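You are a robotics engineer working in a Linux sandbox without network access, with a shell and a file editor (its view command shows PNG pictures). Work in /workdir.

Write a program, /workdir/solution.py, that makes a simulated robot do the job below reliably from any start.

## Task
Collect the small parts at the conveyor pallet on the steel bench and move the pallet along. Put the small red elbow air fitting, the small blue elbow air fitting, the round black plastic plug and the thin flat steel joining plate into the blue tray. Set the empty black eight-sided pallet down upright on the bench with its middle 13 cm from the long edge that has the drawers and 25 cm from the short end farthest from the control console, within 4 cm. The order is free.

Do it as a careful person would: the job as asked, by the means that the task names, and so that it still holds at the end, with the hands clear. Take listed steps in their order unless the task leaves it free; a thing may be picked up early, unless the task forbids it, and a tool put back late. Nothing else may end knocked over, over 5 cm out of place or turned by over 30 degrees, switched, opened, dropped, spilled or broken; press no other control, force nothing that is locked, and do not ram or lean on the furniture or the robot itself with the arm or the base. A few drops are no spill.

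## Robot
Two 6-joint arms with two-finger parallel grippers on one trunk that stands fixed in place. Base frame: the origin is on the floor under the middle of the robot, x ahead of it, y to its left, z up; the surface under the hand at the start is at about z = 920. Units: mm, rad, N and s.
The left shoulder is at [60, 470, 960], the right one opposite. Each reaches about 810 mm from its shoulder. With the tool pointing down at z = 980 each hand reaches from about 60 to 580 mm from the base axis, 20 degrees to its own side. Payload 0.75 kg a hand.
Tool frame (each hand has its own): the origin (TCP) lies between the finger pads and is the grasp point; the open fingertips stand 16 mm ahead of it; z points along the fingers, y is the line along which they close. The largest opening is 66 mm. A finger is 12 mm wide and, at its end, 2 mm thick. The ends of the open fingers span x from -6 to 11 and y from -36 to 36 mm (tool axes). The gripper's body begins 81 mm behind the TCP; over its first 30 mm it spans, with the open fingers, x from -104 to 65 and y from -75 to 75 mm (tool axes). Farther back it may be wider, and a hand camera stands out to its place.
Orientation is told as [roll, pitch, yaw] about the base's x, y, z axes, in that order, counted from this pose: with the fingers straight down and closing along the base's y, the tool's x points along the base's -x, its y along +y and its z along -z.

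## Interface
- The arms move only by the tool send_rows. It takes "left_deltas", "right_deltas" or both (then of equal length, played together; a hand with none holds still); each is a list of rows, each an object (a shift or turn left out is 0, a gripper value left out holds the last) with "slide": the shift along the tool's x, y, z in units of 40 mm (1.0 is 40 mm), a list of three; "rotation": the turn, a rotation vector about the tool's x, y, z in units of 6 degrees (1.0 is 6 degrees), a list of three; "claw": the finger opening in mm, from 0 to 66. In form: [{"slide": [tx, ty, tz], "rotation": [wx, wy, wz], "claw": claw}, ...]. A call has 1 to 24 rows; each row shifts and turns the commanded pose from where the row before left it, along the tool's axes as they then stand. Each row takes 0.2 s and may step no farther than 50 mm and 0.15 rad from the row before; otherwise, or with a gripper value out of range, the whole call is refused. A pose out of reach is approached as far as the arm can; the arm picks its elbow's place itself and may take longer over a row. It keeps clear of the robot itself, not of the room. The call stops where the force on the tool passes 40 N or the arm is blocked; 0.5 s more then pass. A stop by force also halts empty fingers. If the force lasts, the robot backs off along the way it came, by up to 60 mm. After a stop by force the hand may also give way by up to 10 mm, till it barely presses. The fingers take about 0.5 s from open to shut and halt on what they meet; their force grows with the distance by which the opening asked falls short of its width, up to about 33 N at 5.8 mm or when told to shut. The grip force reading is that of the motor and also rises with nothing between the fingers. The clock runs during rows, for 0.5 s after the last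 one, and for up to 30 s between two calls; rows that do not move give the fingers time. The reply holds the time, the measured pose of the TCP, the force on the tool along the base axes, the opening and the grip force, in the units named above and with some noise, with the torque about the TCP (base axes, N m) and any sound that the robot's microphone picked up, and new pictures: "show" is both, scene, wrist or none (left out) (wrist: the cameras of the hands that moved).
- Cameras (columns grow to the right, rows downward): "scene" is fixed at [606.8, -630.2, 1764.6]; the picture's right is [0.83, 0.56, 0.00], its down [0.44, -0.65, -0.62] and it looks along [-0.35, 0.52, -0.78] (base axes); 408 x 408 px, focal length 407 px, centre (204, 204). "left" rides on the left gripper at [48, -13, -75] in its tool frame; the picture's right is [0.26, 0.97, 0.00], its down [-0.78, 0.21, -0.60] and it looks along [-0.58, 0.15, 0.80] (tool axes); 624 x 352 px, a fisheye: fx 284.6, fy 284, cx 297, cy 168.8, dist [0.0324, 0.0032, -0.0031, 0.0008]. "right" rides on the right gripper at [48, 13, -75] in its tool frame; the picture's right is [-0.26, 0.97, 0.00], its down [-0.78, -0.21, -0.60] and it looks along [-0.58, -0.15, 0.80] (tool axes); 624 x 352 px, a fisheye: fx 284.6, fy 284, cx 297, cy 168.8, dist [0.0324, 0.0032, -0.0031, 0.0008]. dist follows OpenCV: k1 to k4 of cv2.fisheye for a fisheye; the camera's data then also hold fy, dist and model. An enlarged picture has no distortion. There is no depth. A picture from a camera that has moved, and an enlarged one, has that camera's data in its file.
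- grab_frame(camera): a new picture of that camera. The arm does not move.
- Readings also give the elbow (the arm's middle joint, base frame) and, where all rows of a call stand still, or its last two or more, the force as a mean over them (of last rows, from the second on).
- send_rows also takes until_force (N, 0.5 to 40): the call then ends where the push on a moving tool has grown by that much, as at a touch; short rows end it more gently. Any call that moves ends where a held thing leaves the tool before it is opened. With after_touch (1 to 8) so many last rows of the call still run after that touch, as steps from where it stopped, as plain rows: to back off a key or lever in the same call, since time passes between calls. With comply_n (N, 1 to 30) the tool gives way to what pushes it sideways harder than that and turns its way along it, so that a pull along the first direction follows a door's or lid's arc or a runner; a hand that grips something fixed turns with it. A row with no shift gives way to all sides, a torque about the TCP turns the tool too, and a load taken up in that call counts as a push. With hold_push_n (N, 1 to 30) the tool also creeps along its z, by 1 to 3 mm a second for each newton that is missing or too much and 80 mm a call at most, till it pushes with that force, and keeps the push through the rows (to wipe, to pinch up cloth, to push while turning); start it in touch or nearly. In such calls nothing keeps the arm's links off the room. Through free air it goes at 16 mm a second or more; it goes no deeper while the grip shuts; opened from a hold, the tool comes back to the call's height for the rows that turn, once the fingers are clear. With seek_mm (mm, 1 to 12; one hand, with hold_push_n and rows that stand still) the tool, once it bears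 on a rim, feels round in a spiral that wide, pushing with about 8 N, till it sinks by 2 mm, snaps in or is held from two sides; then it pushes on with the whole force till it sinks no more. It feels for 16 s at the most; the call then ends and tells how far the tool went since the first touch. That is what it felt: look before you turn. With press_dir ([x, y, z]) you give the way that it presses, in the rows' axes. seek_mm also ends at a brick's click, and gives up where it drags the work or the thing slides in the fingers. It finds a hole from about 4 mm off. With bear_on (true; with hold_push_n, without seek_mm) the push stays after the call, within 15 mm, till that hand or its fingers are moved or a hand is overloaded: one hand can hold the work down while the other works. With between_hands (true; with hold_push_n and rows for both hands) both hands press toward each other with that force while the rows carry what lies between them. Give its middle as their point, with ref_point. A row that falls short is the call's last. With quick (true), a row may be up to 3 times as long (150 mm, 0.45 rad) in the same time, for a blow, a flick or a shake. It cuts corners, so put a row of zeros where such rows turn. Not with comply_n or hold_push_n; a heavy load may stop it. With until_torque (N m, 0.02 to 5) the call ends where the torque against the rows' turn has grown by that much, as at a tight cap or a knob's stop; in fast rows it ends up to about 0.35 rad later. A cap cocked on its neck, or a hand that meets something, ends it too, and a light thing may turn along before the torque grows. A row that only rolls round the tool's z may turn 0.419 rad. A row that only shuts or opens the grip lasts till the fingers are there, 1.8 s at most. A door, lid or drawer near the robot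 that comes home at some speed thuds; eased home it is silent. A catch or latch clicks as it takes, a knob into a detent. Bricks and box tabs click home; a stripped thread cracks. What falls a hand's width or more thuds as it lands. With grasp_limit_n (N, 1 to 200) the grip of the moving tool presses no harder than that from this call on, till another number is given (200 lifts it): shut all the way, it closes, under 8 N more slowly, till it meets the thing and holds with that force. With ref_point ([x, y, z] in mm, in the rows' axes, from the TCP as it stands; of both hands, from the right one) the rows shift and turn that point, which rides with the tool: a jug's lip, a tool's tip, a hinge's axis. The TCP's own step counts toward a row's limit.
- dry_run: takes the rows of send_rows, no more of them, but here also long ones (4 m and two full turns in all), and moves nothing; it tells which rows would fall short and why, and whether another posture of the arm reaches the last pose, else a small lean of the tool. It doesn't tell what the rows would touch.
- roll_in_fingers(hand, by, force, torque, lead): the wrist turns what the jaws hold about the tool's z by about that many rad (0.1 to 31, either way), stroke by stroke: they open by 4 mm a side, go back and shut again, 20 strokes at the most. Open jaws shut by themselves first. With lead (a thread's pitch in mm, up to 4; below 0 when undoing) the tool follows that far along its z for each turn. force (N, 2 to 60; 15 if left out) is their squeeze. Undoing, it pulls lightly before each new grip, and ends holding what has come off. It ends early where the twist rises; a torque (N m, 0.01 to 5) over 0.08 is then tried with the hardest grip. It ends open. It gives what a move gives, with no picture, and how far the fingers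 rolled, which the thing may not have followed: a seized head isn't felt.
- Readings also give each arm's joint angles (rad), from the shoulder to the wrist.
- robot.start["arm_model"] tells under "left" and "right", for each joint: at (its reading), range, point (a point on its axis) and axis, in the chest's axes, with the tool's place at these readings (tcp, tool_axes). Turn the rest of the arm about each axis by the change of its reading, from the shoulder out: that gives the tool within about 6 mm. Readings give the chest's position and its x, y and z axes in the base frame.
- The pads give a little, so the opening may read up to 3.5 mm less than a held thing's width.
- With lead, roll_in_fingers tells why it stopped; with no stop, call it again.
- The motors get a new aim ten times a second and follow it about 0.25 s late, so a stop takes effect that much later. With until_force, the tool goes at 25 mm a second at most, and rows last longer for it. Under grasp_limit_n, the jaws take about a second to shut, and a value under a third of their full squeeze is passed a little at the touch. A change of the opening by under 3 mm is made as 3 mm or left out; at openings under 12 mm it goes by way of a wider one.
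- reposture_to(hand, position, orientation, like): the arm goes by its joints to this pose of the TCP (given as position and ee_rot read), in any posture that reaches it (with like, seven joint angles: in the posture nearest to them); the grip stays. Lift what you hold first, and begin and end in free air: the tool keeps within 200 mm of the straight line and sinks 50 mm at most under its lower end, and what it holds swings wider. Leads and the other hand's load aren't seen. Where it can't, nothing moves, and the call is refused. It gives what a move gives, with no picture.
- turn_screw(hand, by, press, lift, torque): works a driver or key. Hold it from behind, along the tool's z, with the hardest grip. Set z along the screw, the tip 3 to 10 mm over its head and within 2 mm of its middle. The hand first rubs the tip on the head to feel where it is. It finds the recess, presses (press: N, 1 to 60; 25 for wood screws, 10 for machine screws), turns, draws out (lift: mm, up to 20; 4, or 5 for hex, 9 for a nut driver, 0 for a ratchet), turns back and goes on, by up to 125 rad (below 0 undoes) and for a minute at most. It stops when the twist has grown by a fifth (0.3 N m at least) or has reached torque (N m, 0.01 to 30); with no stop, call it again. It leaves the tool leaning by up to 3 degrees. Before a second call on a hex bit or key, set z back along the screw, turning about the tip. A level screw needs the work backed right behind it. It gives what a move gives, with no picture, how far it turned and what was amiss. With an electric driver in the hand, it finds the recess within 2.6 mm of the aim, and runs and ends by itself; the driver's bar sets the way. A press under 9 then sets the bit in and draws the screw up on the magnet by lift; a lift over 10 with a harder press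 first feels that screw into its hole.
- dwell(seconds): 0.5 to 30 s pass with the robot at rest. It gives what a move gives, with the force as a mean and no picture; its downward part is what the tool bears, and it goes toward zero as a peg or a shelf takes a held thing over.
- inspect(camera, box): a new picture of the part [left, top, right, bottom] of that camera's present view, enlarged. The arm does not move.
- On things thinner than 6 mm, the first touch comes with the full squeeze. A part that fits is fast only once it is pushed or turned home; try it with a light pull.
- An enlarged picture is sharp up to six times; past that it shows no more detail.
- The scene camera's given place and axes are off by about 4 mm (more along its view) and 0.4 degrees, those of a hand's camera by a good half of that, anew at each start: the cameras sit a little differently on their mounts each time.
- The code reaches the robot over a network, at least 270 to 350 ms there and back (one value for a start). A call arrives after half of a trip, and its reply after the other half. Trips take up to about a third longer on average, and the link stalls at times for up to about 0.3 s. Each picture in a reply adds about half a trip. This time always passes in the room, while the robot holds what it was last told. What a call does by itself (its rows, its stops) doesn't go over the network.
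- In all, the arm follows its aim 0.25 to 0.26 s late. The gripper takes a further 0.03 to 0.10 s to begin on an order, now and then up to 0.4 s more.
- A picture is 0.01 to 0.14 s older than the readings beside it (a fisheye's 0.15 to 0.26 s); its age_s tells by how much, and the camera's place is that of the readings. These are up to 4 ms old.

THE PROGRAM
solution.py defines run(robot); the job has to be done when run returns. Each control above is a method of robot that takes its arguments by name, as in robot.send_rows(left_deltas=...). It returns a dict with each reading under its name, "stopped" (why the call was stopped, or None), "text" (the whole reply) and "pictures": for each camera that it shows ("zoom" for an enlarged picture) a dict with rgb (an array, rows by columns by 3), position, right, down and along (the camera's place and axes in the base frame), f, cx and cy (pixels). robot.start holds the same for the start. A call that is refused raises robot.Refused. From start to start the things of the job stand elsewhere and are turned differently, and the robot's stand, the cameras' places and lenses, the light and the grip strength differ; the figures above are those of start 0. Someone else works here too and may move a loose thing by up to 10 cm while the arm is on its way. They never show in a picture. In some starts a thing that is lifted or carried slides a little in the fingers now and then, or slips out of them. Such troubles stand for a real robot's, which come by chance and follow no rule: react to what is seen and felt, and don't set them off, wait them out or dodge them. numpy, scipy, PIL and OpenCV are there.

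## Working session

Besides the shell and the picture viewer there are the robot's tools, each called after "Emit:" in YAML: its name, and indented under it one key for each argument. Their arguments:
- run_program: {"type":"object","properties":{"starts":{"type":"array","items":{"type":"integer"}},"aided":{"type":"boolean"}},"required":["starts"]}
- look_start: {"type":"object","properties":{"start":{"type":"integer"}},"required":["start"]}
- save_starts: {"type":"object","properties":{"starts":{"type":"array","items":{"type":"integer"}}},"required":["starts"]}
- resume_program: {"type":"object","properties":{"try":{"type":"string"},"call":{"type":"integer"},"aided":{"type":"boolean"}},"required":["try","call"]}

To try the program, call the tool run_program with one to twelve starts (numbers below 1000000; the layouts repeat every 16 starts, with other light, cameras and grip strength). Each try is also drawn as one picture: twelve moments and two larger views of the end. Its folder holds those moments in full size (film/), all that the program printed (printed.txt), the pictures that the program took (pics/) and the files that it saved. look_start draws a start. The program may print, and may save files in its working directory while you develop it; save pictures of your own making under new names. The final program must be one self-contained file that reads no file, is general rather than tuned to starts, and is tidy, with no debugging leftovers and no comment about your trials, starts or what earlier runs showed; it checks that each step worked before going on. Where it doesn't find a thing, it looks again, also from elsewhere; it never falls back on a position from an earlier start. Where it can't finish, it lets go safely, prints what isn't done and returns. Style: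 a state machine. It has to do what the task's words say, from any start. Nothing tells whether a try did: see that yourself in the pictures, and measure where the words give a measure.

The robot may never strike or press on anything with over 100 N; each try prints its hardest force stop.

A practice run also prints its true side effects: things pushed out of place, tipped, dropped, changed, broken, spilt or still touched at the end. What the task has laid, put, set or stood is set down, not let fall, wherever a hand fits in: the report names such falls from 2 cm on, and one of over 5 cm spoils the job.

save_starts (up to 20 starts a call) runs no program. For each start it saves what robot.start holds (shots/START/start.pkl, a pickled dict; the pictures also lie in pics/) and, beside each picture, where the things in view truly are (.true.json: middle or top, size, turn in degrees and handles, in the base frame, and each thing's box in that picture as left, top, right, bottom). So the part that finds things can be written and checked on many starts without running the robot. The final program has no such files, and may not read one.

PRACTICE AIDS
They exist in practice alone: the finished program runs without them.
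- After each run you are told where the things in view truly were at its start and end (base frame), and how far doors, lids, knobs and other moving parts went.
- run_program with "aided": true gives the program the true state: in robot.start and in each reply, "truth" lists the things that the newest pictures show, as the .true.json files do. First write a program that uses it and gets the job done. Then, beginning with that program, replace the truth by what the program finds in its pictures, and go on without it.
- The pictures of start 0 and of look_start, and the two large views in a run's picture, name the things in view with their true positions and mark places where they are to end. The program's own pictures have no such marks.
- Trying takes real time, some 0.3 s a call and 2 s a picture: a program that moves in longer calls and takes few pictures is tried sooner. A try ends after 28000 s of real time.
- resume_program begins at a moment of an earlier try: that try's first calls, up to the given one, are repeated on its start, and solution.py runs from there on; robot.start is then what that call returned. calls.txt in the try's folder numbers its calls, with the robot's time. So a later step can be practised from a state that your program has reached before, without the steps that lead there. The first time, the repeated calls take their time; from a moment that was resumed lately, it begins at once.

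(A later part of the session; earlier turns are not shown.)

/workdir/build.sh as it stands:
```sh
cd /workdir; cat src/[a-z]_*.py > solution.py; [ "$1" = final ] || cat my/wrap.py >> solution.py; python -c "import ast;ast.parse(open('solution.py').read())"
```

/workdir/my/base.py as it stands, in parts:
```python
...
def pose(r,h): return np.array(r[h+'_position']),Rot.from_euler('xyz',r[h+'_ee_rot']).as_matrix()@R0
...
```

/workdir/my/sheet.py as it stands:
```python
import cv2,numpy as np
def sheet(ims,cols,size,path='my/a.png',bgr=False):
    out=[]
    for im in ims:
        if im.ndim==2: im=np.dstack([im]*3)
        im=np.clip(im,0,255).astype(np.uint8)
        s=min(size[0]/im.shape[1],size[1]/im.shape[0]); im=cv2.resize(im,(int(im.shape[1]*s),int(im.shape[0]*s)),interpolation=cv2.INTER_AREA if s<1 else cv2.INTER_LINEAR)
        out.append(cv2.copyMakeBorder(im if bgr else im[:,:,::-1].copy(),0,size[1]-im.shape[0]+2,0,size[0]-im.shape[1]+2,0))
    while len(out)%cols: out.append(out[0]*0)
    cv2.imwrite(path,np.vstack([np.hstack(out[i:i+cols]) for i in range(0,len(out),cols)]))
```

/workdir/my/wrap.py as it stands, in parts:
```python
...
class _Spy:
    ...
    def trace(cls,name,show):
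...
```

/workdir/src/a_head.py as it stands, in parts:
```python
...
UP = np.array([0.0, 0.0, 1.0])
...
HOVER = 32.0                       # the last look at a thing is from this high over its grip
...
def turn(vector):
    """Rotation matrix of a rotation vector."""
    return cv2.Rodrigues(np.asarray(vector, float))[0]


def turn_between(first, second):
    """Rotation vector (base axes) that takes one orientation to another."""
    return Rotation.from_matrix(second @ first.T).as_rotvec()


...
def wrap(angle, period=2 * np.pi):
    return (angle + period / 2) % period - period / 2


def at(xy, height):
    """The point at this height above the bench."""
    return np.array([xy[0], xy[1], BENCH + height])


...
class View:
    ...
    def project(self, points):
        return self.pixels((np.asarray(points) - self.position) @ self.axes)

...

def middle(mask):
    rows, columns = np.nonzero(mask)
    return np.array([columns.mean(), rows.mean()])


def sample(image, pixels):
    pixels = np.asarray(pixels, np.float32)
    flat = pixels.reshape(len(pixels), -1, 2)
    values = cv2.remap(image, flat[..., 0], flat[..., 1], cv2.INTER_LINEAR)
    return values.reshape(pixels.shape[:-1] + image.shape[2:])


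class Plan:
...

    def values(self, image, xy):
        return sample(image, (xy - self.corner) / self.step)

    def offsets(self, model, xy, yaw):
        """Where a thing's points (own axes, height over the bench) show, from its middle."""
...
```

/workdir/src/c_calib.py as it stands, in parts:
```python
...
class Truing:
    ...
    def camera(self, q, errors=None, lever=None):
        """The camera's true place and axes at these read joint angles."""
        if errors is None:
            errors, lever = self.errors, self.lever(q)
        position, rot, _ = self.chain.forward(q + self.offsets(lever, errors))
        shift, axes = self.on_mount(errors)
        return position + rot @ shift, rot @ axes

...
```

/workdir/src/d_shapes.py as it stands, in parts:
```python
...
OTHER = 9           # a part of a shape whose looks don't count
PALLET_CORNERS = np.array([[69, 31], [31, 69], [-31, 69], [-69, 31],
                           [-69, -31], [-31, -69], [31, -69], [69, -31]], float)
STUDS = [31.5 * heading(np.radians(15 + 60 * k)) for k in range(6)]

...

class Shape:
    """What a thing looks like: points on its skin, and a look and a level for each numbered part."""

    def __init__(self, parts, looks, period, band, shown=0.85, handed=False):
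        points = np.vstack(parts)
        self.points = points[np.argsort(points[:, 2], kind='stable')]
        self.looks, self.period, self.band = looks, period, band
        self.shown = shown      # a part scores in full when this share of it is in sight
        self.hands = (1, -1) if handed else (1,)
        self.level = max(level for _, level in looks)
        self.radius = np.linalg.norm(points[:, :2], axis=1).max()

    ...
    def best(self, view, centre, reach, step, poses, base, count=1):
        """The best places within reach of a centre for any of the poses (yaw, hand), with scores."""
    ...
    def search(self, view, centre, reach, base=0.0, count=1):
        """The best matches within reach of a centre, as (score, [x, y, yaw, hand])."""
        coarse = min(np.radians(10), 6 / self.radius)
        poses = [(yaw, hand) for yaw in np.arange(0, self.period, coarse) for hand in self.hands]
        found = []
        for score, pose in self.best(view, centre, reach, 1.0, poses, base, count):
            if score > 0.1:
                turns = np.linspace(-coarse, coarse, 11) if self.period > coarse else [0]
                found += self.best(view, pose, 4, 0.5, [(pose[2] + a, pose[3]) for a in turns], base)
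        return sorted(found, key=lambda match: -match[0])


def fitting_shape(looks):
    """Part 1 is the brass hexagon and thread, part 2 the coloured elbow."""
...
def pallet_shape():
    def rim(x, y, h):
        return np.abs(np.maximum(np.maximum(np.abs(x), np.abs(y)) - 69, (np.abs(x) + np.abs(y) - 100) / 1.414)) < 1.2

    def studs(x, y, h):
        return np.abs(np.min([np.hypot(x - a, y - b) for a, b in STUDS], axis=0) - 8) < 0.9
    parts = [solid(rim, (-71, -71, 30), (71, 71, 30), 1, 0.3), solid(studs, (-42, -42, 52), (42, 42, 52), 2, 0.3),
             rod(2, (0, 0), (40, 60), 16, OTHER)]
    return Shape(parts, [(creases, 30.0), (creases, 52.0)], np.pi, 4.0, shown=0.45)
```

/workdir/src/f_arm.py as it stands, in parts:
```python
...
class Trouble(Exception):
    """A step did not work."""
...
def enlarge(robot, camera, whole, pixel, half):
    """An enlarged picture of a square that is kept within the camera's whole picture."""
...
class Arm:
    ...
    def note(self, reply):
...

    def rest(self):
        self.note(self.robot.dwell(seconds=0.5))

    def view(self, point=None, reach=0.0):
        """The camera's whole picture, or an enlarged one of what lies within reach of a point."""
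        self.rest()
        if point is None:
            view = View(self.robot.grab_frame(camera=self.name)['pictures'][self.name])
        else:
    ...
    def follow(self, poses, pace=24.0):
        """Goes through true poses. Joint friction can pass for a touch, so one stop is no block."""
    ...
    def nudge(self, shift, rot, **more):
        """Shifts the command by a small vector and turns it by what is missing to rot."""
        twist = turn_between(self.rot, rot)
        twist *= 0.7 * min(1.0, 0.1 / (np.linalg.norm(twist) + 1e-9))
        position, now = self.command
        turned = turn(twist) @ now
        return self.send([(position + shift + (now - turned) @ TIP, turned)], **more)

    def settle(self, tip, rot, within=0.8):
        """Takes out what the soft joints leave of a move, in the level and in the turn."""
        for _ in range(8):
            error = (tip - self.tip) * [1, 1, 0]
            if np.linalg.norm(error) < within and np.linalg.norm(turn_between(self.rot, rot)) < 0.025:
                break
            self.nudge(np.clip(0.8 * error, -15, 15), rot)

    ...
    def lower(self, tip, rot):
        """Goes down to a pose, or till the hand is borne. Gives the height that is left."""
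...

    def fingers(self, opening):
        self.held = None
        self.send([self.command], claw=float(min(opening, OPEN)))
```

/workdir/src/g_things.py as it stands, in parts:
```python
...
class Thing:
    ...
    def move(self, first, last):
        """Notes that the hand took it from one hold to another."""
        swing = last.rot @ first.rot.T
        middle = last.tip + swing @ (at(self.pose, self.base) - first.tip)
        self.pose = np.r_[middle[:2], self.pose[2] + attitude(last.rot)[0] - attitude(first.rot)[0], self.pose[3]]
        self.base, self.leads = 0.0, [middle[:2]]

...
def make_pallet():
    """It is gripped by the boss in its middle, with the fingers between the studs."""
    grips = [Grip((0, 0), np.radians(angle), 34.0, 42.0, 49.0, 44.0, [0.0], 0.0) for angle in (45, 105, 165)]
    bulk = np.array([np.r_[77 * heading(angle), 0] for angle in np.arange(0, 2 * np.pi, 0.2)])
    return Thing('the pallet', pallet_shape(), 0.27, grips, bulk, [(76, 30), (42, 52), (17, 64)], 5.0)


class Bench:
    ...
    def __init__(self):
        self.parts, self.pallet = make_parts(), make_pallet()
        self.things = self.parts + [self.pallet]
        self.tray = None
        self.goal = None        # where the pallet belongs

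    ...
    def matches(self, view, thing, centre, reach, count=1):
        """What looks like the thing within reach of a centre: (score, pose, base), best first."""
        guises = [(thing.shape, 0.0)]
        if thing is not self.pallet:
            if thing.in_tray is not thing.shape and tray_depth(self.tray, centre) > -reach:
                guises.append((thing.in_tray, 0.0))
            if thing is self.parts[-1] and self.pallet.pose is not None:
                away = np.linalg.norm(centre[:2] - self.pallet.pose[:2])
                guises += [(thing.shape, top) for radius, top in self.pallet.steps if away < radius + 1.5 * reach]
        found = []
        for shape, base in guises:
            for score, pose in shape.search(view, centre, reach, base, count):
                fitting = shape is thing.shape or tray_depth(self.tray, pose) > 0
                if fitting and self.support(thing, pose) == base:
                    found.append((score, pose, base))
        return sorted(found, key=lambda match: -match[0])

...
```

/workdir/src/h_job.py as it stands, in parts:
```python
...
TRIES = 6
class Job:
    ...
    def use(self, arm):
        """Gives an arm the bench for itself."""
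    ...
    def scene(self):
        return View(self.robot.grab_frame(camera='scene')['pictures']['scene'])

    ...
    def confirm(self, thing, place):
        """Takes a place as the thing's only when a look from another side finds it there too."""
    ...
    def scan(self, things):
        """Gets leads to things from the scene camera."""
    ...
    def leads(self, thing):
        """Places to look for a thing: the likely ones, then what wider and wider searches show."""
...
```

```bash
cd /workdir; cat src/h_job.py; cat my/wrap.py
```

```text
# ---------------------------------------------------------------- the job

# Poses for learning an arm's errors: distance from the shoulder, swing from the tray's
# bearing, height of the fingertips, twist and lean of the hand.
SURVEY = [(330, 0.0, 240, 0.0, 0.0), (420, 0.35, 150, -0.9, 0.0), (470, 0.1, 125, 0.0, 0.0),
          (540, 0.0, 145, 0.9, 0.3), (380, -0.2, 135, 1.0, 0.0), (560, 0.15, 125, -0.7, 0.3),
          (360, 0.5, 125, -0.6, 0.0), (500, 0.05, 215, 0.4, 0.3)]
PLACES = [np.array([x, y], float) for x in (340, 470, 600) for y in range(-450, 400, 135)]
GOAL = np.array([130.0, -250.0])    # from the corner of the drawers' edge and the far short end
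TRIES = 6


class Job:
    """The state machine. Each state is a method that gives the next one."""

    def __init__(self, robot):
        self.robot = robot
        self.left, self.right = self.arms = [Arm(robot, 'left'), Arm(robot, 'right')]
        self.bench = Bench()
        self.arm = self.left
        self.thing = self.hold = None
        self.scanned = False
        self.unchecked = False      # something was moved since all things were last seen
        self.tries = Counter()

    def run(self):
        state = self.choose
        while state:
            try:
                state = state()
            except (Trouble, self.robot.Refused) as trouble:
                print(f'{state.__name__}: {trouble}')
                state = None if state == self.finish else self.recover

    def may(self, task):
        """Counts a try at a task, and tells whether it is still allowed."""
        self.tries[task] += 1
        return self.tries[task] <= TRIES

    def use(self, arm):
        """Gives an arm the bench for itself."""
        for other in self.arms:
            if other is not arm:
                self.arm = other
                other.park()
        self.arm = arm
        return arm

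    def arm_for(self, place):
        return self.use(min(self.arms, key=lambda arm: np.linalg.norm(place[:2] - arm.shoulder[:2])))

    def scene(self):
        return View(self.robot.grab_frame(camera='scene')['pictures']['scene'])

    # ---- looking

    def spot(self, thing, place, reach):
        """Looks for a thing about a place with the hand's camera, and notes it if it is there."""
        bench = self.bench
        height = thing.shape.level + bench.support(thing, place)
        view = self.arm.view(at(place, height), reach + thing.shape.radius)
        if thing is bench.parts[-1]:
            for score, pose, _ in bench.matches(view, bench.pallet, place, reach + 40):
                if score > bench.pallet.sure:
                    bench.pallet.pose = pose
        for score, pose, base in bench.matches(view, thing, place, reach)[:1]:
            if score > thing.sure:
                return pose, base
        return None

    def look(self, thing, place, distance, twist, reach):
        arm = self.arm_for(place)
        height = thing.shape.level + self.bench.support(thing, place)
        pose = arm.viewpoint(at(place, height), distance, twist)
        if pose is None:
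            return None
        arm.travel(*pose)
        return self.spot(thing, place, reach)

    def confirm(self, thing, place):
        """Takes a place as the thing's only when a look from another side finds it there too."""
        for twist in (0.0, 0.7, -0.7):
            seen = self.look(thing, place, 140, twist, 75)
            if seen is None:
                return False
            if np.linalg.norm(seen[0][:2] - place) < 20:
                thing.pose, thing.base = seen
                return True
            place = seen[0][:2]
        return False

    def scan(self, things):
        """Gets leads to things from the scene camera."""
        self.use(None)
        whole = self.scene()
        found = {thing: [] for thing in things}
        for centre in map(np.array, product((370.0, 560.0), range(-420, 400, 180))):
            point = at(centre, 10)
            pixel = whole.project(point)
            if np.abs(pixel - whole.centre).max() > 1.25 * whole.centre[0]:
                continue
            half = 150 * whole.focal[0] / np.linalg.norm(point - whole.position)
            view = enlarge(self.robot, 'scene', whole, pixel, half)
            for thing in reversed(things):
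                found[thing] += self.bench.matches(view, thing, centre, 110, 2)
                found[thing].sort(key=lambda match: -match[0])
                if thing is self.bench.pallet and found[thing] and found[thing][0][0] > thing.sure:
                    thing.pose = found[thing][0][1]
        for thing, matches in found.items():
            thing.leads = []
            for score, pose, _ in matches:
                if score > 0.7 * thing.sure and all(np.linalg.norm(pose[:2] - lead) > 40 for lead in thing.leads):
                    thing.leads.append(pose[:2])
            del thing.leads[3:]

    def leads(self, thing):
        """Places to look for a thing: the likely ones, then what wider and wider searches show."""
        last = thing.leads[0] if thing.leads else self.bench.tray[:2]
        yield from thing.leads
        for twist in (-0.6, 1.2) if thing.leads else ():
            seen = self.look(thing, last, 230, twist, 130)
            if seen:
                yield seen[0][:2]
        self.scan([thing])
        yield from thing.leads
        for place in sorted(PLACES, key=lambda each: np.linalg.norm(each - last) + 300 * (each[1] * last[1] < 0)):
            seen = self.look(thing, place, 210, -0.4, 110)
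            if seen:
                yield seen[0][:2]

    def track_tray(self):
        """Brings the tray's pose up to date, in case someone has moved it."""
        view = self.arm.view()
        tray, share = fit_tray(view, self.bench.tray)
        if share < 0.6:
            again = find_tray(self.scene())
            if again is None:
                return
            tray, share = fit_tray(view, again)
            tray = tray if share > 0.6 else again
        self.bench.move_tray(tray)

    # ---- states

    def choose(self):
        """Takes up the first step that is still to do."""
        bench = self.bench
        if bench.tray is None:
            return self.locate_tray if self.may('tray') else self.finish
        if not self.scanned:
            self.scan(bench.things)
            self.scanned = True
        for thing in bench.things:
            if not thing.done and self.may(thing):
                self.thing = thing
                return self.search
        if self.unchecked:
            self.unchecked = False
            for thing in bench.things:
                if thing.done:
                    thing.done = False
                    self.tries[thing] -= 1
            return self.choose
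        return self.finish

    def locate_tray(self):
        """Finds the tray, and with its help the true poses of both arms."""
        self.use(None)
        tray = find_tray(self.scene())
        for arm in self.arms:
            if tray is None:
                self.use(arm).travel(at([300, 130 * arm.side], 260), posture(-0.6 * arm.side))
                tray = find_tray(arm.view())
        if tray is None:
            raise Trouble('the tray is not to be seen')
        for arm in reversed(self.arms):
            if not arm.trued:
                tray = self.true_up(self.use(arm), tray)
        if self.bench.goal is None:
            self.bench.goal = self.measure_goal(self.use(self.left))
        self.bench.tray = tray
        return self.choose

    def true_up(self, arm, tray):
        tips = []
        for x, y, yaw in ((320, 390, 0), (340, 330, 0.3), (390, 400, -0.3), (420, 340, 0.6), (320, 300, -0.6)):
            arm.travel(at([x, y * arm.side], SAFE), posture(yaw * arm.side))
            rays = arm.truing.fingertips(enlarge(self.robot, arm.name, arm.whole, np.array([300, 130]), 130))
            tips += [] if rays is None else [rays]
            if len(tips) == 2:
                break
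        if not tips:
            raise Trouble('the fingertips are not to be made out')
        sightings = []
        for radius, swing, height, twist, lean in SURVEY:
            out = arm.outward(tray) + arm.side * swing
            arm.travel(at(arm.shoulder[:2] + radius * heading(out), height),
                       posture(out + arm.side * twist, lean * heading(out)))
            rays = tray_outline(arm.view(), tray)
            sightings.append((arm.joints, rays))
        tray, shares = arm.truing.fit(sightings, np.mean(tips, axis=0), tray)
        if np.sort(shares)[1] < 0.55:
            arm.truing.errors = Truing.USUAL.copy()
            raise Trouble('the views of the tray do not agree')
        arm.trued = True
        arm.rest()
        return tray

    def measure_goal(self, arm):
        """The pallet's goal. The console is to the robot's right, so the far short end is the left one."""
        goals = []
        for x, y, yaw in ((280, 420, 0.3), (300, 480, -0.9), (260, 470, -0.3), (280, 560, -0.3), (280, 680, -0.3)):
            arm.travel(at([x, y], 245), posture(yaw))
            corner = bench_corner(arm.view(), np.array([430.0, 370.0]))
            if corner is not None:
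                goal = to_world(corner, GOAL)
                for other in goals:
                    if np.linalg.norm(goal - other) < 20:
                        return (goal + other) / 2
                goals.append(goal)
        raise Trouble("the bench's corner is not to be seen")

    def search(self):
        """Finds the thing. If it is where it belongs, it is done."""
        thing = self.thing
        if not any(self.confirm(thing, place) for place in self.leads(thing)):
            self.tries[thing] += 2
            raise Trouble(f'{thing.name} is not to be found')
        thing.leads = [thing.pose[:2]]
        if thing is not self.bench.pallet and tray_depth(self.bench.tray, thing.pose) > -40:
            self.track_tray()
        thing.done = self.bench.arrived(thing)
        if thing is self.bench.pallet and not self.bench.parts[-1].done and self.bench.parts[-1].base > 0:
            thing.done = False
            raise Trouble('the pallet is not empty')
        return self.choose if thing.done else self.aim

    def aim(self):
        """Brings the open fingers over the thing, and measures it from there till it stays put."""
        thing, arm = self.thing, self.arm
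        for _ in range(3):
            hold = self.bench.plan_grip(arm, thing)
            if hold is None:
                raise Trouble(f'there is no room to grip {thing.name}')
            over = hold.tip + HOVER * UP
            arm.rise()
            arm.follow([(over + 45 * UP - 10 * np.r_[heading(arm.outward(over)), 0], hold.rot), (over, hold.rot)])
            arm.settle(over, hold.rot, 2.5)
            before = thing.pose
            seen = self.spot(thing, before[:2], 40)
            if seen is None:
                raise Trouble(f'{thing.name} is no longer there')
            thing.pose, thing.base = seen
            thing.leads = [thing.pose[:2]]
            same = [each for _, each in thing.holds() if each.grip is hold.grip and each[2:4] == hold[2:4]]
            self.hold = min(same, key=lambda each: np.linalg.norm(turn_between(each.rot, hold.rot)))
            if (np.linalg.norm(self.hold.tip - hold.tip) < 9
                    and np.linalg.norm(turn_between(self.hold.rot, hold.rot)) < 0.2):
                return self.grip
        raise Trouble(f'{thing.name} does not stay put')

    def grip(self):
        """Goes down round the thing, shuts the fingers and checks what they hold."""
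        thing, arm, hold = self.thing, self.arm, self.hold
        self.unchecked = True
        arm.fingers(hold.grip.opening)
        arm.settle(hold.tip, hold.rot)
        if arm.lower(hold.tip, hold.rot) > 5 - min(hold.grip.tips, 0):
            raise Trouble(f'the fingers came down on something beside {thing.name}')
        arm.fingers(0)
        if not -5.5 < arm.width - hold.grip.width < 3:
            raise Trouble(f'the fingers shut to {arm.width} mm on {thing.name}')
        arm.held = arm.width
        self.hold = hold._replace(tip=np.r_[hold.tip[:2], max(arm.tip[2], BENCH + thing.base)])
        return self.carry

    def carry(self):
        """Carries the thing to just above the place where it belongs."""
        thing, arm, bench = self.thing, self.arm, self.bench
        for _ in range(3):
            tray = bench.tray
            end = bench.plan_goal(arm, self.hold) if thing is bench.pallet else bench.plan_tray(arm, thing, self.hold)
            if end is None:
                raise Trouble(f'the place for {thing.name} is out of reach')
            way = bench.plan_way(arm, thing, self.hold, end)
            arm.glide(way)
            thing.move(self.hold, end)
            self.hold = end
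            if thing is bench.pallet:
                return self.release
            self.track_tray()
            if np.linalg.norm(to_local(bench.tray, end.tip) - to_local(tray, end.tip)) < 15:
                return self.release
        raise Trouble('the tray does not stay put')

    def release(self):
        """Sets the thing down and lets go of it."""
        arm, hold = self.arm, self.hold
        arm.settle(hold.tip, hold.rot, 3.0)
        arm.lower(hold.tip - 2 * UP, hold.rot)
        self.let_go()
        return self.search

    def let_go(self):
        arm = self.arm
        arm.fingers(max(arm.width, self.hold.grip.opening) if self.hold else OPEN)
        arm.rise()
        arm.fingers(OPEN)
        self.hold = None

    def recover(self):
        """After a trouble: sets down what the hand may hold, and clears the hand from the bench."""
        if not self.may('recover ' + str(self.tries['recover'] // TRIES)) or self.tries['recover'] > 40:
            return self.finish
        self.tries['recover'] += 1
        arm = self.arm
        if self.hold:
            self.thing.leads = [arm.tip[:2]] + self.thing.leads[:1]
        if arm.held:
            arm.lower(at(arm.tip, 0), arm.rot)
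        self.let_go()
        return self.choose

    def finish(self):
        """Tells what is not done, and parks the arms."""
        missing = [thing.name for thing in self.bench.things if not thing.done]
        print('Not done: ' + ', '.join(missing) if missing else 'All parts are in the tray and the pallet is in place.')
        self.use(None)


def run(robot):
    Job(robot).run()


# ---- development wrapper
import pickle as _pk, time as _tm
_N={'the plastic plug':'plastic plug','the joining plate':'joining plate','the blue fitting':'air fitting','the red fitting':'air fitting','the pallet':'conveyor pallet'}
class _Spy:
    def __init__(s,robot): s.r=robot; s.start=robot.start; s.Refused=robot.Refused; s.n=0; s.t=0; s.truth=None; s.log=open('log.txt','w'); s.views=[]; s.zs=[]
    def __getattr__(s,name):
        def f(**k):
            r=getattr(s.r,name)(**k); s.n+=1; s.t=r.get('t',s.t)
            if r.get('truth'): s.truth=r['truth']
            if r.get('stopped'): s.say('STOP',r['stopped'][:110])
            if name=='send_rows':
                h='left' if 'left_deltas' in k else 'right'; s.last=r; s.force=r[h+'_ft_force']
            return r
        return f
    def say(s,*a): print(f'[{s.n} {s.t:.0f}s]',*a,file=s.log,flush=True)
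def run(robot):
    np.set_printoptions(precision=1,suppress=True,linewidth=200)
    spy=_Spy(robot)
    def trace(cls,name,show):
        f=getattr(cls,name)
        def g(self,*a,**k):
            try: r=f(self,*a,**k)
            except Exception as e: spy.say(name,'RAISED',repr(e)[:150]); raise
            m=show(self,a,r)
            if m is not None: spy.say(name,m)
            return r
        g.__name__=name; setattr(cls,name,g)
    def seen(j,a,r):
        if r is None: return f'{a[0].name} none at {a[1]}'
        c=[np.array(t['centre']) for t in spy.truth or [] if t['name']==_N[a[0].name]]
        return f'{a[0].name} {r[0]*[1,1,57.3,1]} base {r[1]} err {min([r[0][:2]-x[:2] for x in c],key=np.linalg.norm) if c else None}'
    def matched(b,a,r):
        spy.views.append(dict(n=spy.n,name=a[1].name,lens=a[0].lens,position=a[0].position,axes=a[0].axes,free=np.packbits(a[0].free),centre=a[2],reach=a[3])) if a[0].free.shape[0]>500 else 0
        return f'{a[1].name} {[round(float(m[0]),2) for m in r]}' if a[0].free.shape[0]>500 else None
    trace(Job,'spot',seen); trace(Bench,'matches',matched)
    trace(Job,'scan',lambda j,a,r:{t.name:np.round(t.leads).tolist() for t in a[0]})
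    trace(Truing,'fit',lambda t,a,r:f'{r[0]*[1,1,57.3]} {np.round(r[1],2).tolist()} {t.errors*np.r_[[1000]*9,1,1,1,[1000]*4]}')
    trace(Job,'measure_goal',lambda j,a,r:r); trace(Job,'track_tray',lambda j,a,r:j.bench.tray*[1,1,57.3])
    trace(Bench,'choose',lambda b,a,r:r and f'{r.tip} yaw {attitude(r.rot)[0]:.2f} lean {r.lean} roll {r.roll} w {r.grip.width} strain {a[0].strain(r.tip,r.rot):.1f}')
    trace(Arm,'nudge',lambda m,a,r:f'   {a[0]} -> {m.tip} f {spy.force}')
    trace(Arm,'settle',lambda m,a,r:f'{m.tip-a[0]} rot {turn_between(a[1],m.rot)*57.3}')
    trace(Arm,'lower',lambda m,a,r:f'{m.tip-a[0]} z {m.tip[2]-920:.1f} rot {turn_between(a[1],m.rot)*57.3} f {spy.force}')
    trace(Arm,'glide',lambda m,a,r:f'{m.tip-a[0][-1][0]} w {m.width} z {[int(z) for z in spy.zs]}'); trace(Bench,'plan_way',lambda b,a,r:(spy.zs.clear(),f'{[int(p[0][2]-920) for p in r[::2]]}')[1]); trace(Arm,'follow',lambda m,a,r:spy.zs.append(m.tip[2]-920))
    trace(Arm,'fingers',lambda m,a,r:f'{a[0]:.0f} -> {m.width} at {m.tip}')
    for n in ('search','aim','grip','carry','release','recover'): trace(Job,n,lambda j,a,r:'-> '+r.__name__)
    trace(Job,'true_up',lambda j,a,r:None); trace(Job,'locate_tray',lambda j,a,r:None)
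    try: Job(spy).run()
    finally:
        for v in spy.views: v['lens']={**v['lens'],'rgb':cv2.imencode('.jpg',v['lens']['rgb'],[1,96])[1]}
        _pk.dump(spy.views,open('views.pkl','wb')); print(f'calls {spy.n} t {spy.t:.0f} cpu {_tm.process_time():.0f}')
```

```bash
cd /workdir; cat my/t_pal.py my/lib.py my/vw.py my/rep.py; ls runs
```

```text
exec(open('my/vw.py').read().split("if __name__")[0])
P={'007_start0':[((366,114),-158+180),((435,247),22)],'008_start0':[((370,99),26),((434,247),25)],'008_start1':[((434,130),174),((483,246),174)],'008_start8':[((510,86),119),((428,248),118)],'008_start6':[((467,143),147),((483,297),147)]}
D=[]
for d,ps in P.items():
    seen=set()
    for v in views('runs/'+d,'pallet'):
        c=v.meta['centre'][:2]; xy,yaw=min(ps,key=lambda p:np.hypot(*(c-p[0])))
        if np.abs(c-xy).max()>v.meta['reach'] or v.meta['n'] in seen: continue
        seen.add(v.meta['n']); D.append((d[-7:],v,np.array(xy,float),np.radians(yaw)))
def test(sh,verbose=True):
    out=[]
    for d,v,xy,yaw in D:
        r=sh.search(v,v.meta['centre'],v.meta['reach'],0,1)
        if not r: out.append((0,0)); verbose and print(d,v.meta['n'],'none'); continue
        sc,p=r[0]
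        w=max(x[0] for k in (90,45,-45) for x in sh.best(v,p,8,0.5,[(p[2]+np.radians(k),1)],0))
        hs=np.arange(-8,9,2.); q=[next(sh.best(v,p,6,0.5,[(p[2],1)],h))[0] for h in hs]
        out.append((sc,w))
        if verbose: print(d,v.meta['n'],'cam %.0f'%(v.position[2]-920),'%.2f wrong %.2f'%(sc,w),p[:2]-xy,'%.0f'%np.degrees(wrap(p[2]-yaw,np.pi)),'h',hs[np.argmax(q)],'%.2f'%max(q),end=' | ' if len(out)%2 else '\n')
    o=np.array(out); print('\nmin %.2f med %.2f wrong max %.2f'%(o[:,0].min(),np.median(o[:,0]),o[:,1].max()))
if __name__=='__main__': test(pallet_shape())
import sys,pickle,time,glob; sys.path.insert(0,'my')
for f in sorted(glob.glob('src/[a-z]_*.py')): exec(open(f).read())
from sheet import sheet
np.set_printoptions(precision=1,suppress=True,linewidth=200)
def tool(r,h): return np.array(r[h+'_position']),Rotation.from_euler('xyz',r[h+'_ee_rot']).as_matrix()@FINGERS_DOWN
def TT(t): return {x['name']+('R' if x['name']=='air fitting' and x['centre'][2]>980 else ''):x for x in t}
def asview(d):
    v=View.__new__(View); v.__dict__=d; return v
exec(open('my/lib.py').read())
def views(d,name=None,ns=None):
    for v in pickle.load(open(f'{d}/views.pkl','rb')):
        if name and name not in v['name']: continue
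        if ns and v['n'] not in ns: continue
        w=View({**v['lens'],'rgb':cv2.imdecode(v['lens']['rgb'],1)}); w.position,w.axes=v['position'],v['axes']
        w.free=np.unpackbits(v['free'])[:w.free.size].reshape(w.free.shape); w.meta=v; yield w
if __name__=='__main__' and len(sys.argv)>2:
    V={v.meta['n']:v for v in views(sys.argv[1],None,[int(x) for x in sys.argv[2:]])}
    sheet([v.rgb*(0.6+0.4*v.free[...,None]) for v in V.values()],min(5,len(V)),(330,330))
import sys,glob,re
for d in sorted(glob.glob(f'runs/{sys.argv[1]}_*'),key=lambda d:int(d.split('start')[1])):
    print('==',d)
    for l in open(d+'/log.txt'):
        if re.search(sys.argv[2],l): print(l.rstrip()[:int(sys.argv[3]) if len(sys.argv)>3 else 150])
002_start1
003_start0
004_start13
004_start3
005_start11
005_start13
005_start5
006_start17
006_start22
006_start24
006_start30
006_start36
006_start43
007_start0
008_start0
008_start1
008_start6
008_start8
```

```bash
cd /workdir; python - <<'E'
import re
p='src/d_shapes.py'; s=open(p).read()
s=s.replace('''PALLET_CORNERS = np.array([[69, 31], [31, 69], [-31, 69], [-69, 31],
                           [-69, -31], [-31, -69], [31, -69], [69, -31]], float)
''','')
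s=s.replace('''    def __init__(self, parts, looks, period, band, shown=0.85, handed=False):''','''    def __init__(self, parts, looks, period, band, shown=0.85, handed=False, lifts=(0.0,)):''')
s=s.replace('''        self.hands = (1, -1) if handed else (1,)
''','''        self.hands = (1, -1) if handed else (1,)
        self.lifts = lifts      # errors of height to try: a wide thing's size in the picture depends on them
''')
s=s.replace('''        for score, pose in self.best(view, centre, reach, 1.0, poses, base, count):
            if score > 0.1:
                turns = np.linspace(-coarse, coarse, 11) if self.period > coarse else [0]
                found += self.best(view, pose, 4, 0.5, [(pose[2] + a, pose[3]) for a in turns], base)
        return sorted(found, key=lambda match: -match[0])
''','''        for score, pose in self.best(view, centre, reach, 1.0, poses, base + np.mean(self.lifts), count):
            if score > 0.1:
                turns = np.linspace(-coarse, coarse, 11) if self.period > coarse else [0]
                close = [(pose[2] + angle, pose[3]) for angle in turns]
                found += ranked(match for lift in self.lifts
                                for match in self.best(view, pose, 5, 0.5, close, base + lift))[:1]
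        return ranked(found)
''')
s=s.replace('''class Shape:
''','''def ranked(matches):
    return sorted(matches, key=lambda match: -match[0])


class Shape:
''')
s=s.replace("np.pi, 4.0, shown=0.45)","np.pi, 4.0, shown=0.45, lifts=(-7, -5, -3, -1, 1))")
open(p,'w').write(s)
p='src/g_things.py'; s=open(p).read()
s=s.replace("return sorted(found, key=lambda match: -match[0])","return ranked(found)")
open(p,'w').write(s)
E
cat > my/t_pal2.py <<'E'
exec(open('my/t_pal.py').read().split("def test")[0])
sh=pallet_shape()
for d,v,xy,yaw in D:
    t=time.process_time(); r=sh.search(v,v.meta['centre'],v.meta['reach'],0,1); t=time.process_time()-t
    sc,p=r[0]
    w=max(x[0] for k in (90,45) for x in sh.best(v,p,8,0.5,[(p[2]+np.radians(k),1)],-3))
    print(d,v.meta['n'],'cam %.0f'%(v.position[2]-920),'%.2f wrong %.2f'%(sc,w),p[:2]-xy,'%.0f'%np.degrees(wrap(p[2]-yaw,np.pi)),'%.1fs'%t)
E
python my/t_pal2.py
```

```text
_start0 227 cam 282 0.50 wrong 0.22 [-4.8  2.2] 0 3.6s
_start0 230 cam 186 0.49 wrong 0.25 [-6.4  3.1] 0 3.3s
_start0 266 cam 274 0.51 wrong 0.21 [-4.7  1.8] 0 3.3s
_start0 269 cam 170 0.49 wrong 0.23 [-6.4  3.1] 1 3.0s
_start0 294 cam 271 0.50 wrong 0.23 [-6.2  5.1] 1 3.5s
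_start0 332 cam 282 0.51 wrong 0.24 [-5.3  4.5] 1 3.4s
_start0 218 cam 284 0.52 wrong 0.22 [-4.8  2.2] 1 3.6s
_start0 222 cam 186 0.51 wrong 0.27 [-6.4  3.6] 1 3.4s
_start0 263 cam 275 0.52 wrong 0.21 [-4.7  2.8] 1 3.3s
_start0 266 cam 169 0.51 wrong 0.24 [-6.4  4.1] 1 3.0s
_start0 295 cam 273 0.50 wrong 0.25 [-6.4  4.1] 1 3.3s
_start0 320 cam 283 0.51 wrong 0.24 [-6.5  3.9] 1 3.5s
_start1 222 cam 237 0.47 wrong 0.18 [ 6.2 -4.3] -0 3.4s
_start1 225 cam 301 0.46 wrong 0.21 [ 7.2 -5.8] 1 3.9s
_start1 228 cam 316 0.48 wrong 0.12 [ 7.2 -5.8] -0 3.8s
_start1 243 cam 236 0.47 wrong 0.19 [ 6.2 -4.3] 1 3.4s
_start1 246 cam 302 0.46 wrong 0.18 [ 8.4 -6.6] -0 3.8s
_start1 249 cam 287 0.40 wrong 0.23 [ -42.1 -121.1] -0 3.9s
_start1 252 cam 283 0.44 wrong 0.18 [ 6.9 -5.6] -0 3.9s
_start1 255 cam 271 0.51 wrong 0.25 [ 6.9 -5.1] -0 3.8s
_start1 258 cam 281 0.49 wrong 0.20 [ 6.7 -5.3] -0 3.6s
_start1 261 cam 173 0.49 wrong 0.18 [ 5.6 -3.4] -0 3.4s
_start1 308 cam 261 0.52 wrong 0.18 [ 6.8 -5.2] -0 3.4s
_start1 311 cam 164 0.50 wrong 0.22 [ 5.1 -3.4] -0 3.0s
_start1 317 cam 253 0.54 wrong 0.18 [ 6.1 -4.9] -0 3.4s
_start1 320 cam 164 0.49 wrong 0.22 [ 5.  -3.5] -0 3.1s
_start1 336 cam 253 0.53 wrong 0.17 [ 6.6 -4.7] -0 3.5s
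_start1 339 cam 163 0.49 wrong 0.20 [ 5.5 -3.8] 1 3.2s
_start1 345 cam 252 0.53 wrong 0.18 [ 6.5 -4.3] -0 3.6s
_start1 348 cam 164 0.50 wrong 0.21 [ 5.4 -3.4] -0 3.2s
_start1 354 cam 253 0.54 wrong 0.17 [ 5.9 -4.9] -0 3.6s
_start1 357 cam 164 0.49 wrong 0.21 [ 5.8 -3.5] -0 3.2s
_start1 386 cam 261 0.52 wrong 0.20 [ 6.4 -3.7] -0 3.6s
_start1 412 cam 273 0.52 wrong 0.20 [ 6.8 -4.4] -0 3.6s
_start8 224 cam 258 0.49 wrong 0.24 [ 0.7 -1.3] 0 3.7s
_start8 227 cam 159 0.45 wrong 0.19 [-0.4 -1.9] 0 3.6s
_start8 269 cam 240 0.53 wrong 0.25 [ 1.8 -2.2] 0 3.5s
_start8 272 cam 149 0.52 wrong 0.26 [-0.4 -0.9] 0 3.0s
_start8 309 cam 285 0.53 wrong 0.25 [-0.2 -1.6] 0 3.5s
_start8 334 cam 285 0.52 wrong 0.25 [-0.3 -1.2] 0 3.5s
_start6 214 cam 271 0.48 wrong 0.17 [-1.8 -4.8] -0 3.5s
_start6 217 cam 181 0.45 wrong 0.17 [-1.9 -4.4] -0 3.5s
_start6 268 cam 266 0.53 wrong 0.15 [-1.7 -4.7] -0 3.4s
_start6 271 cam 163 0.52 wrong 0.18 [-2.4 -3.9] -0 3.1s
_start6 303 cam 263 0.51 wrong 0.17 [-0.8 -3.6] -0 3.3s
_start6 329 cam 275 0.50 wrong 0.19 [-0.9 -3.7] -0 3.2s
```

```bash
cd /workdir; python - <<'E'
def sub(p,a,b):
    s=open(p).read(); assert s.count(a)==1,(p,a,s.count(a)); open(p,'w').write(s.replace(a,b))
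p='src/d_shapes.py'
sub(p,'''        found = []
        for score, pose in self.best(view, centre, reach, 1.0, poses, base + np.mean(self.lifts), count):
            if score > 0.1:
                turns = np.linspace(-coarse, coarse, 11) if self.period > coarse else [0]
                close = [(pose[2] + angle, pose[3]) for angle in turns]
                found += ranked(match for lift in self.lifts
                                for match in self.best(view, pose, 5, 0.5, close, base + lift))[:1]
        return ranked(found)
''','''        turns = np.linspace(-coarse, coarse, 11) if self.period > coarse else [0]
        usual = base + np.mean(self.lifts)
        found = []
        for score, rough in self.best(view, centre, reach, 1.0, poses, usual, count):
            close = [(rough[2] + angle, rough[3]) for angle in turns]
            for _, pose in self.best(view, rough, 4, 0.5, close, usual) if score > 0.1 else ():
                found += ranked(match for lift in self.lifts
                                for match in self.best(view, pose, 4, 0.5, [pose[2:]], base + lift))[:1]
        return ranked(found)
''')
p='src/a_head.py'
sub(p,'''def middle(mask):
    rows, columns = np.nonzero(mask)
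    return np.array([columns.mean(), rows.mean()])


''','')
sub(p,'''    def values(self, image, xy):
        return sample(image, (xy - self.corner) / self.step)

''','')
p='src/f_arm.py'
sub(p,'''    def rest(self):
        self.note(self.robot.dwell(seconds=0.5))
''','''    def rest(self):
        """Waits till the hand is still."""
        for _ in range(4):
            before = self.tip
            self.note(self.robot.dwell(seconds=0.5))
            if np.linalg.norm(self.tip - before) < 0.6:
                break
''')
sub(p,'''        """Takes out what the soft joints leave of a move, in the level and in the turn."""
        for _ in range(8):
            error = (tip - self.tip) * [1, 1, 0]
            if np.linalg.norm(error) < within and np.linalg.norm(turn_between(self.rot, rot)) < 0.025:
                break
''','''        """Takes out what the soft joints leave of a move. The hand may stay high, but not sink much."""
        for _ in range(8):
            error = tip - self.tip
            error[2] = error[2] - 4 if error[2] > 9 else 0.0
            if np.linalg.norm(error) < within and np.linalg.norm(turn_between(self.rot, rot)) < 0.025:
                break
''')
sub(p,'''    def fingers(self, opening):
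''','''    def ease(self):
        """Takes the push off what the hand bears on: draws up till the hand begins to follow."""
        floor = self.tip[2]
        for _ in range(10):
            if self.tip[2] > floor + 1.0 or not self.nudge(3.0 * UP, self.rot):
                break

    def fingers(self, opening):
''')
p='src/g_things.py'
sub(p,"pallet_shape(), 0.27,","pallet_shape(), 0.33,")
p='src/h_job.py'
s=open(p).read()
a=s.index("    def scan(self, things):"); b=s.index("    def leads(self, thing):")
s=s[:a]+'''    def scan(self, things):
        """Gets leads to things from the scene camera."""
        self.use(None)
        whole, tiles = self.scene(), []
        for centre in map(np.array, product((370.0, 560.0), range(-420, 400, 180))):
            pixel = whole.project(at(centre, 10))
            half = 150 * whole.focal[0] / np.linalg.norm(at(centre, 10) - whole.position)
            if np.abs(pixel - whole.centre).max() < 1.25 * whole.centre[0]:
                tiles.append((centre, enlarge(self.robot, 'scene', whole, pixel, half)))
        for thing in things:
            thing.leads = []
            for score, pose, _ in ranked(match for centre, view in tiles
                                         for match in self.bench.matches(view, thing, centre, 110, 2)):
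                if score > 0.7 * thing.sure and all(np.linalg.norm(pose[:2] - lead) > 40 for lead in thing.leads):
                    thing.leads.append(pose[:2])
            del thing.leads[3:]

'''+s[b:]
open(p,'w').write(s)
sub(p,'''        state = self.choose
        while state:
            try:
                state = state()
            except (Trouble, self.robot.Refused) as trouble:
                print(f'{state.__name__}: {trouble}')
                state = None if state == self.finish else self.recover

    def may(self, task):
        """Counts a try at a task, and tells whether it is still allowed."""
        self.tries[task] += 1
        return self.tries[task] <= TRIES
''','''        state = self.choose
        while state:
            try:
                state = state()
            except (Trouble, self.robot.Refused) as trouble:
                print(f'{state.__name__}: {trouble}')
                if state == self.finish:
                    break
                state = self.recover if self.may('recovery', RECOVERIES) else self.finish

    def may(self, task, most=TRIES):
        """Counts a try at a task, and tells whether it is still allowed."""
        self.tries[task] += 1
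        return self.tries[task] <= most
''')
sub(p,"TRIES = 6\n","TRIES = 6                           # at each thing\nRECOVERIES = 40                     # in all\n")
sub(p,'''        if not self.may('recover ' + str(self.tries['recover'] // TRIES)) or self.tries['recover'] > 40:
            return self.finish
        self.tries['recover'] += 1
''','')
sub(p,'''        if not self.scanned:
            self.scan(bench.things)
            self.scanned = True
''','''        if self.may('survey', 1):
            return self.survey
''')
sub(p,"        self.scanned = False\n","")
sub(p,'''    def search(self):
        """Finds the thing. If it is where it belongs, it is done."""
        thing = self.thing
        if not any(self.confirm(thing, place) for place in self.leads(thing)):
            self.tries[thing] += 2
            raise Trouble(f'{thing.name} is not to be found')
        thing.leads = [thing.pose[:2]]
''','''    def survey(self):
        """Gets leads to all things, and finds the pallet: it is in the hands' way and may bear a part."""
        pallet = self.bench.pallet
        self.scan(self.bench.things)
        self.find(pallet)
        self.bench.rider.leads.insert(0, pallet.pose[:2])
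        return self.choose

    def search(self):
        """Finds the thing. If it is where it belongs, it is done."""
        thing = self.thing
        self.find(thing)
''')
sub(p,'''    def track_tray(self):
''','''    def find(self, thing):
        if not any(self.confirm(thing, place) for place in self.leads(thing)):
            self.tries[thing] += 2
            raise Trouble(f'{thing.name} is not to be found')
        thing.leads = [thing.pose[:2]]

    def track_tray(self):
''')
sub(p,"if thing is bench.parts[-1]:","if thing is bench.rider:")
sub(p,"not self.bench.parts[-1].done and self.bench.parts[-1].base > 0:","self.bench.rider.base > 0:")
sub(p,"        arm.settle(hold.tip, hold.rot)\n","        arm.settle(hold.tip + HOVER * UP, hold.rot)\n")
sub(p,'''        arm.settle(hold.tip, hold.rot, 3.0)
        arm.lower(hold.tip - 2 * UP, hold.rot)
''','''        arm.settle(np.r_[hold.tip[:2], arm.tip[2]], hold.rot, 3.0)
        arm.lower(hold.tip - 2 * UP, hold.rot)
        if self.thing is not self.bench.pallet:
            arm.ease()      # fingers that open while they press would drag the tray
''')
p='src/g_things.py'
sub(p,"thing is self.parts[-1] and","thing is self.rider and")
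sub(p,"        self.things = self.parts + [self.pallet]\n","        self.things = self.parts + [self.pallet]\n        self.rider = self.parts[-1]     # the part that comes on the pallet\n")
sub('my/wrap.py',"    trace(Arm,'fingers'","    trace(Arm,'ease',lambda m,a,r:f'z {m.tip[2]-920:.1f}')\n    trace(Arm,'fingers'")
E
sh build.sh; python my/t_pal2.py | awk '{print $5,$7,$NF}' | tr '\n' ';'
```

```text
0.51 0.22 2.0s;0.49 0.25 1.9s;0.50 0.21 1.9s;0.50 0.24 1.6s;0.51 0.23 1.8s;0.51 0.24 1.8s;0.52 0.22 2.0s;0.50 0.27 1.8s;0.51 0.21 1.7s;0.51 0.24 1.5s;0.49 0.25 1.7s;0.51 0.24 1.7s;0.48 0.18 1.8s;0.45 0.21 2.3s;0.48 0.12 2.3s;0.47 0.19 1.9s;0.45 0.19 2.2s;0.40 0.23 2.3s;0.44 0.18 2.3s;0.50 0.26 2.3s;0.48 0.20 1.8s;0.48 0.18 1.8s;0.53 0.18 1.8s;0.50 0.22 1.5s;0.54 0.18 1.8s;0.49 0.22 1.5s;0.53 0.18 1.8s;0.48 0.20 1.6s;0.54 0.18 1.8s;0.50 0.21 1.5s;0.55 0.17 1.8s;0.50 0.21 1.5s;0.53 0.20 1.8s;0.51 0.20 1.8s;0.51 0.24 2.1s;0.46 0.19 1.9s;0.53 0.25 1.9s;0.53 0.26 1.6s;0.53 0.25 1.8s;0.52 0.26 1.8s;0.49 0.16 2.0s;0.46 0.16 1.9s;0.52 0.16 1.8s;0.51 0.18 1.5s;0.49 0.17 1.8s;0.51 0.19 1.8s;
```

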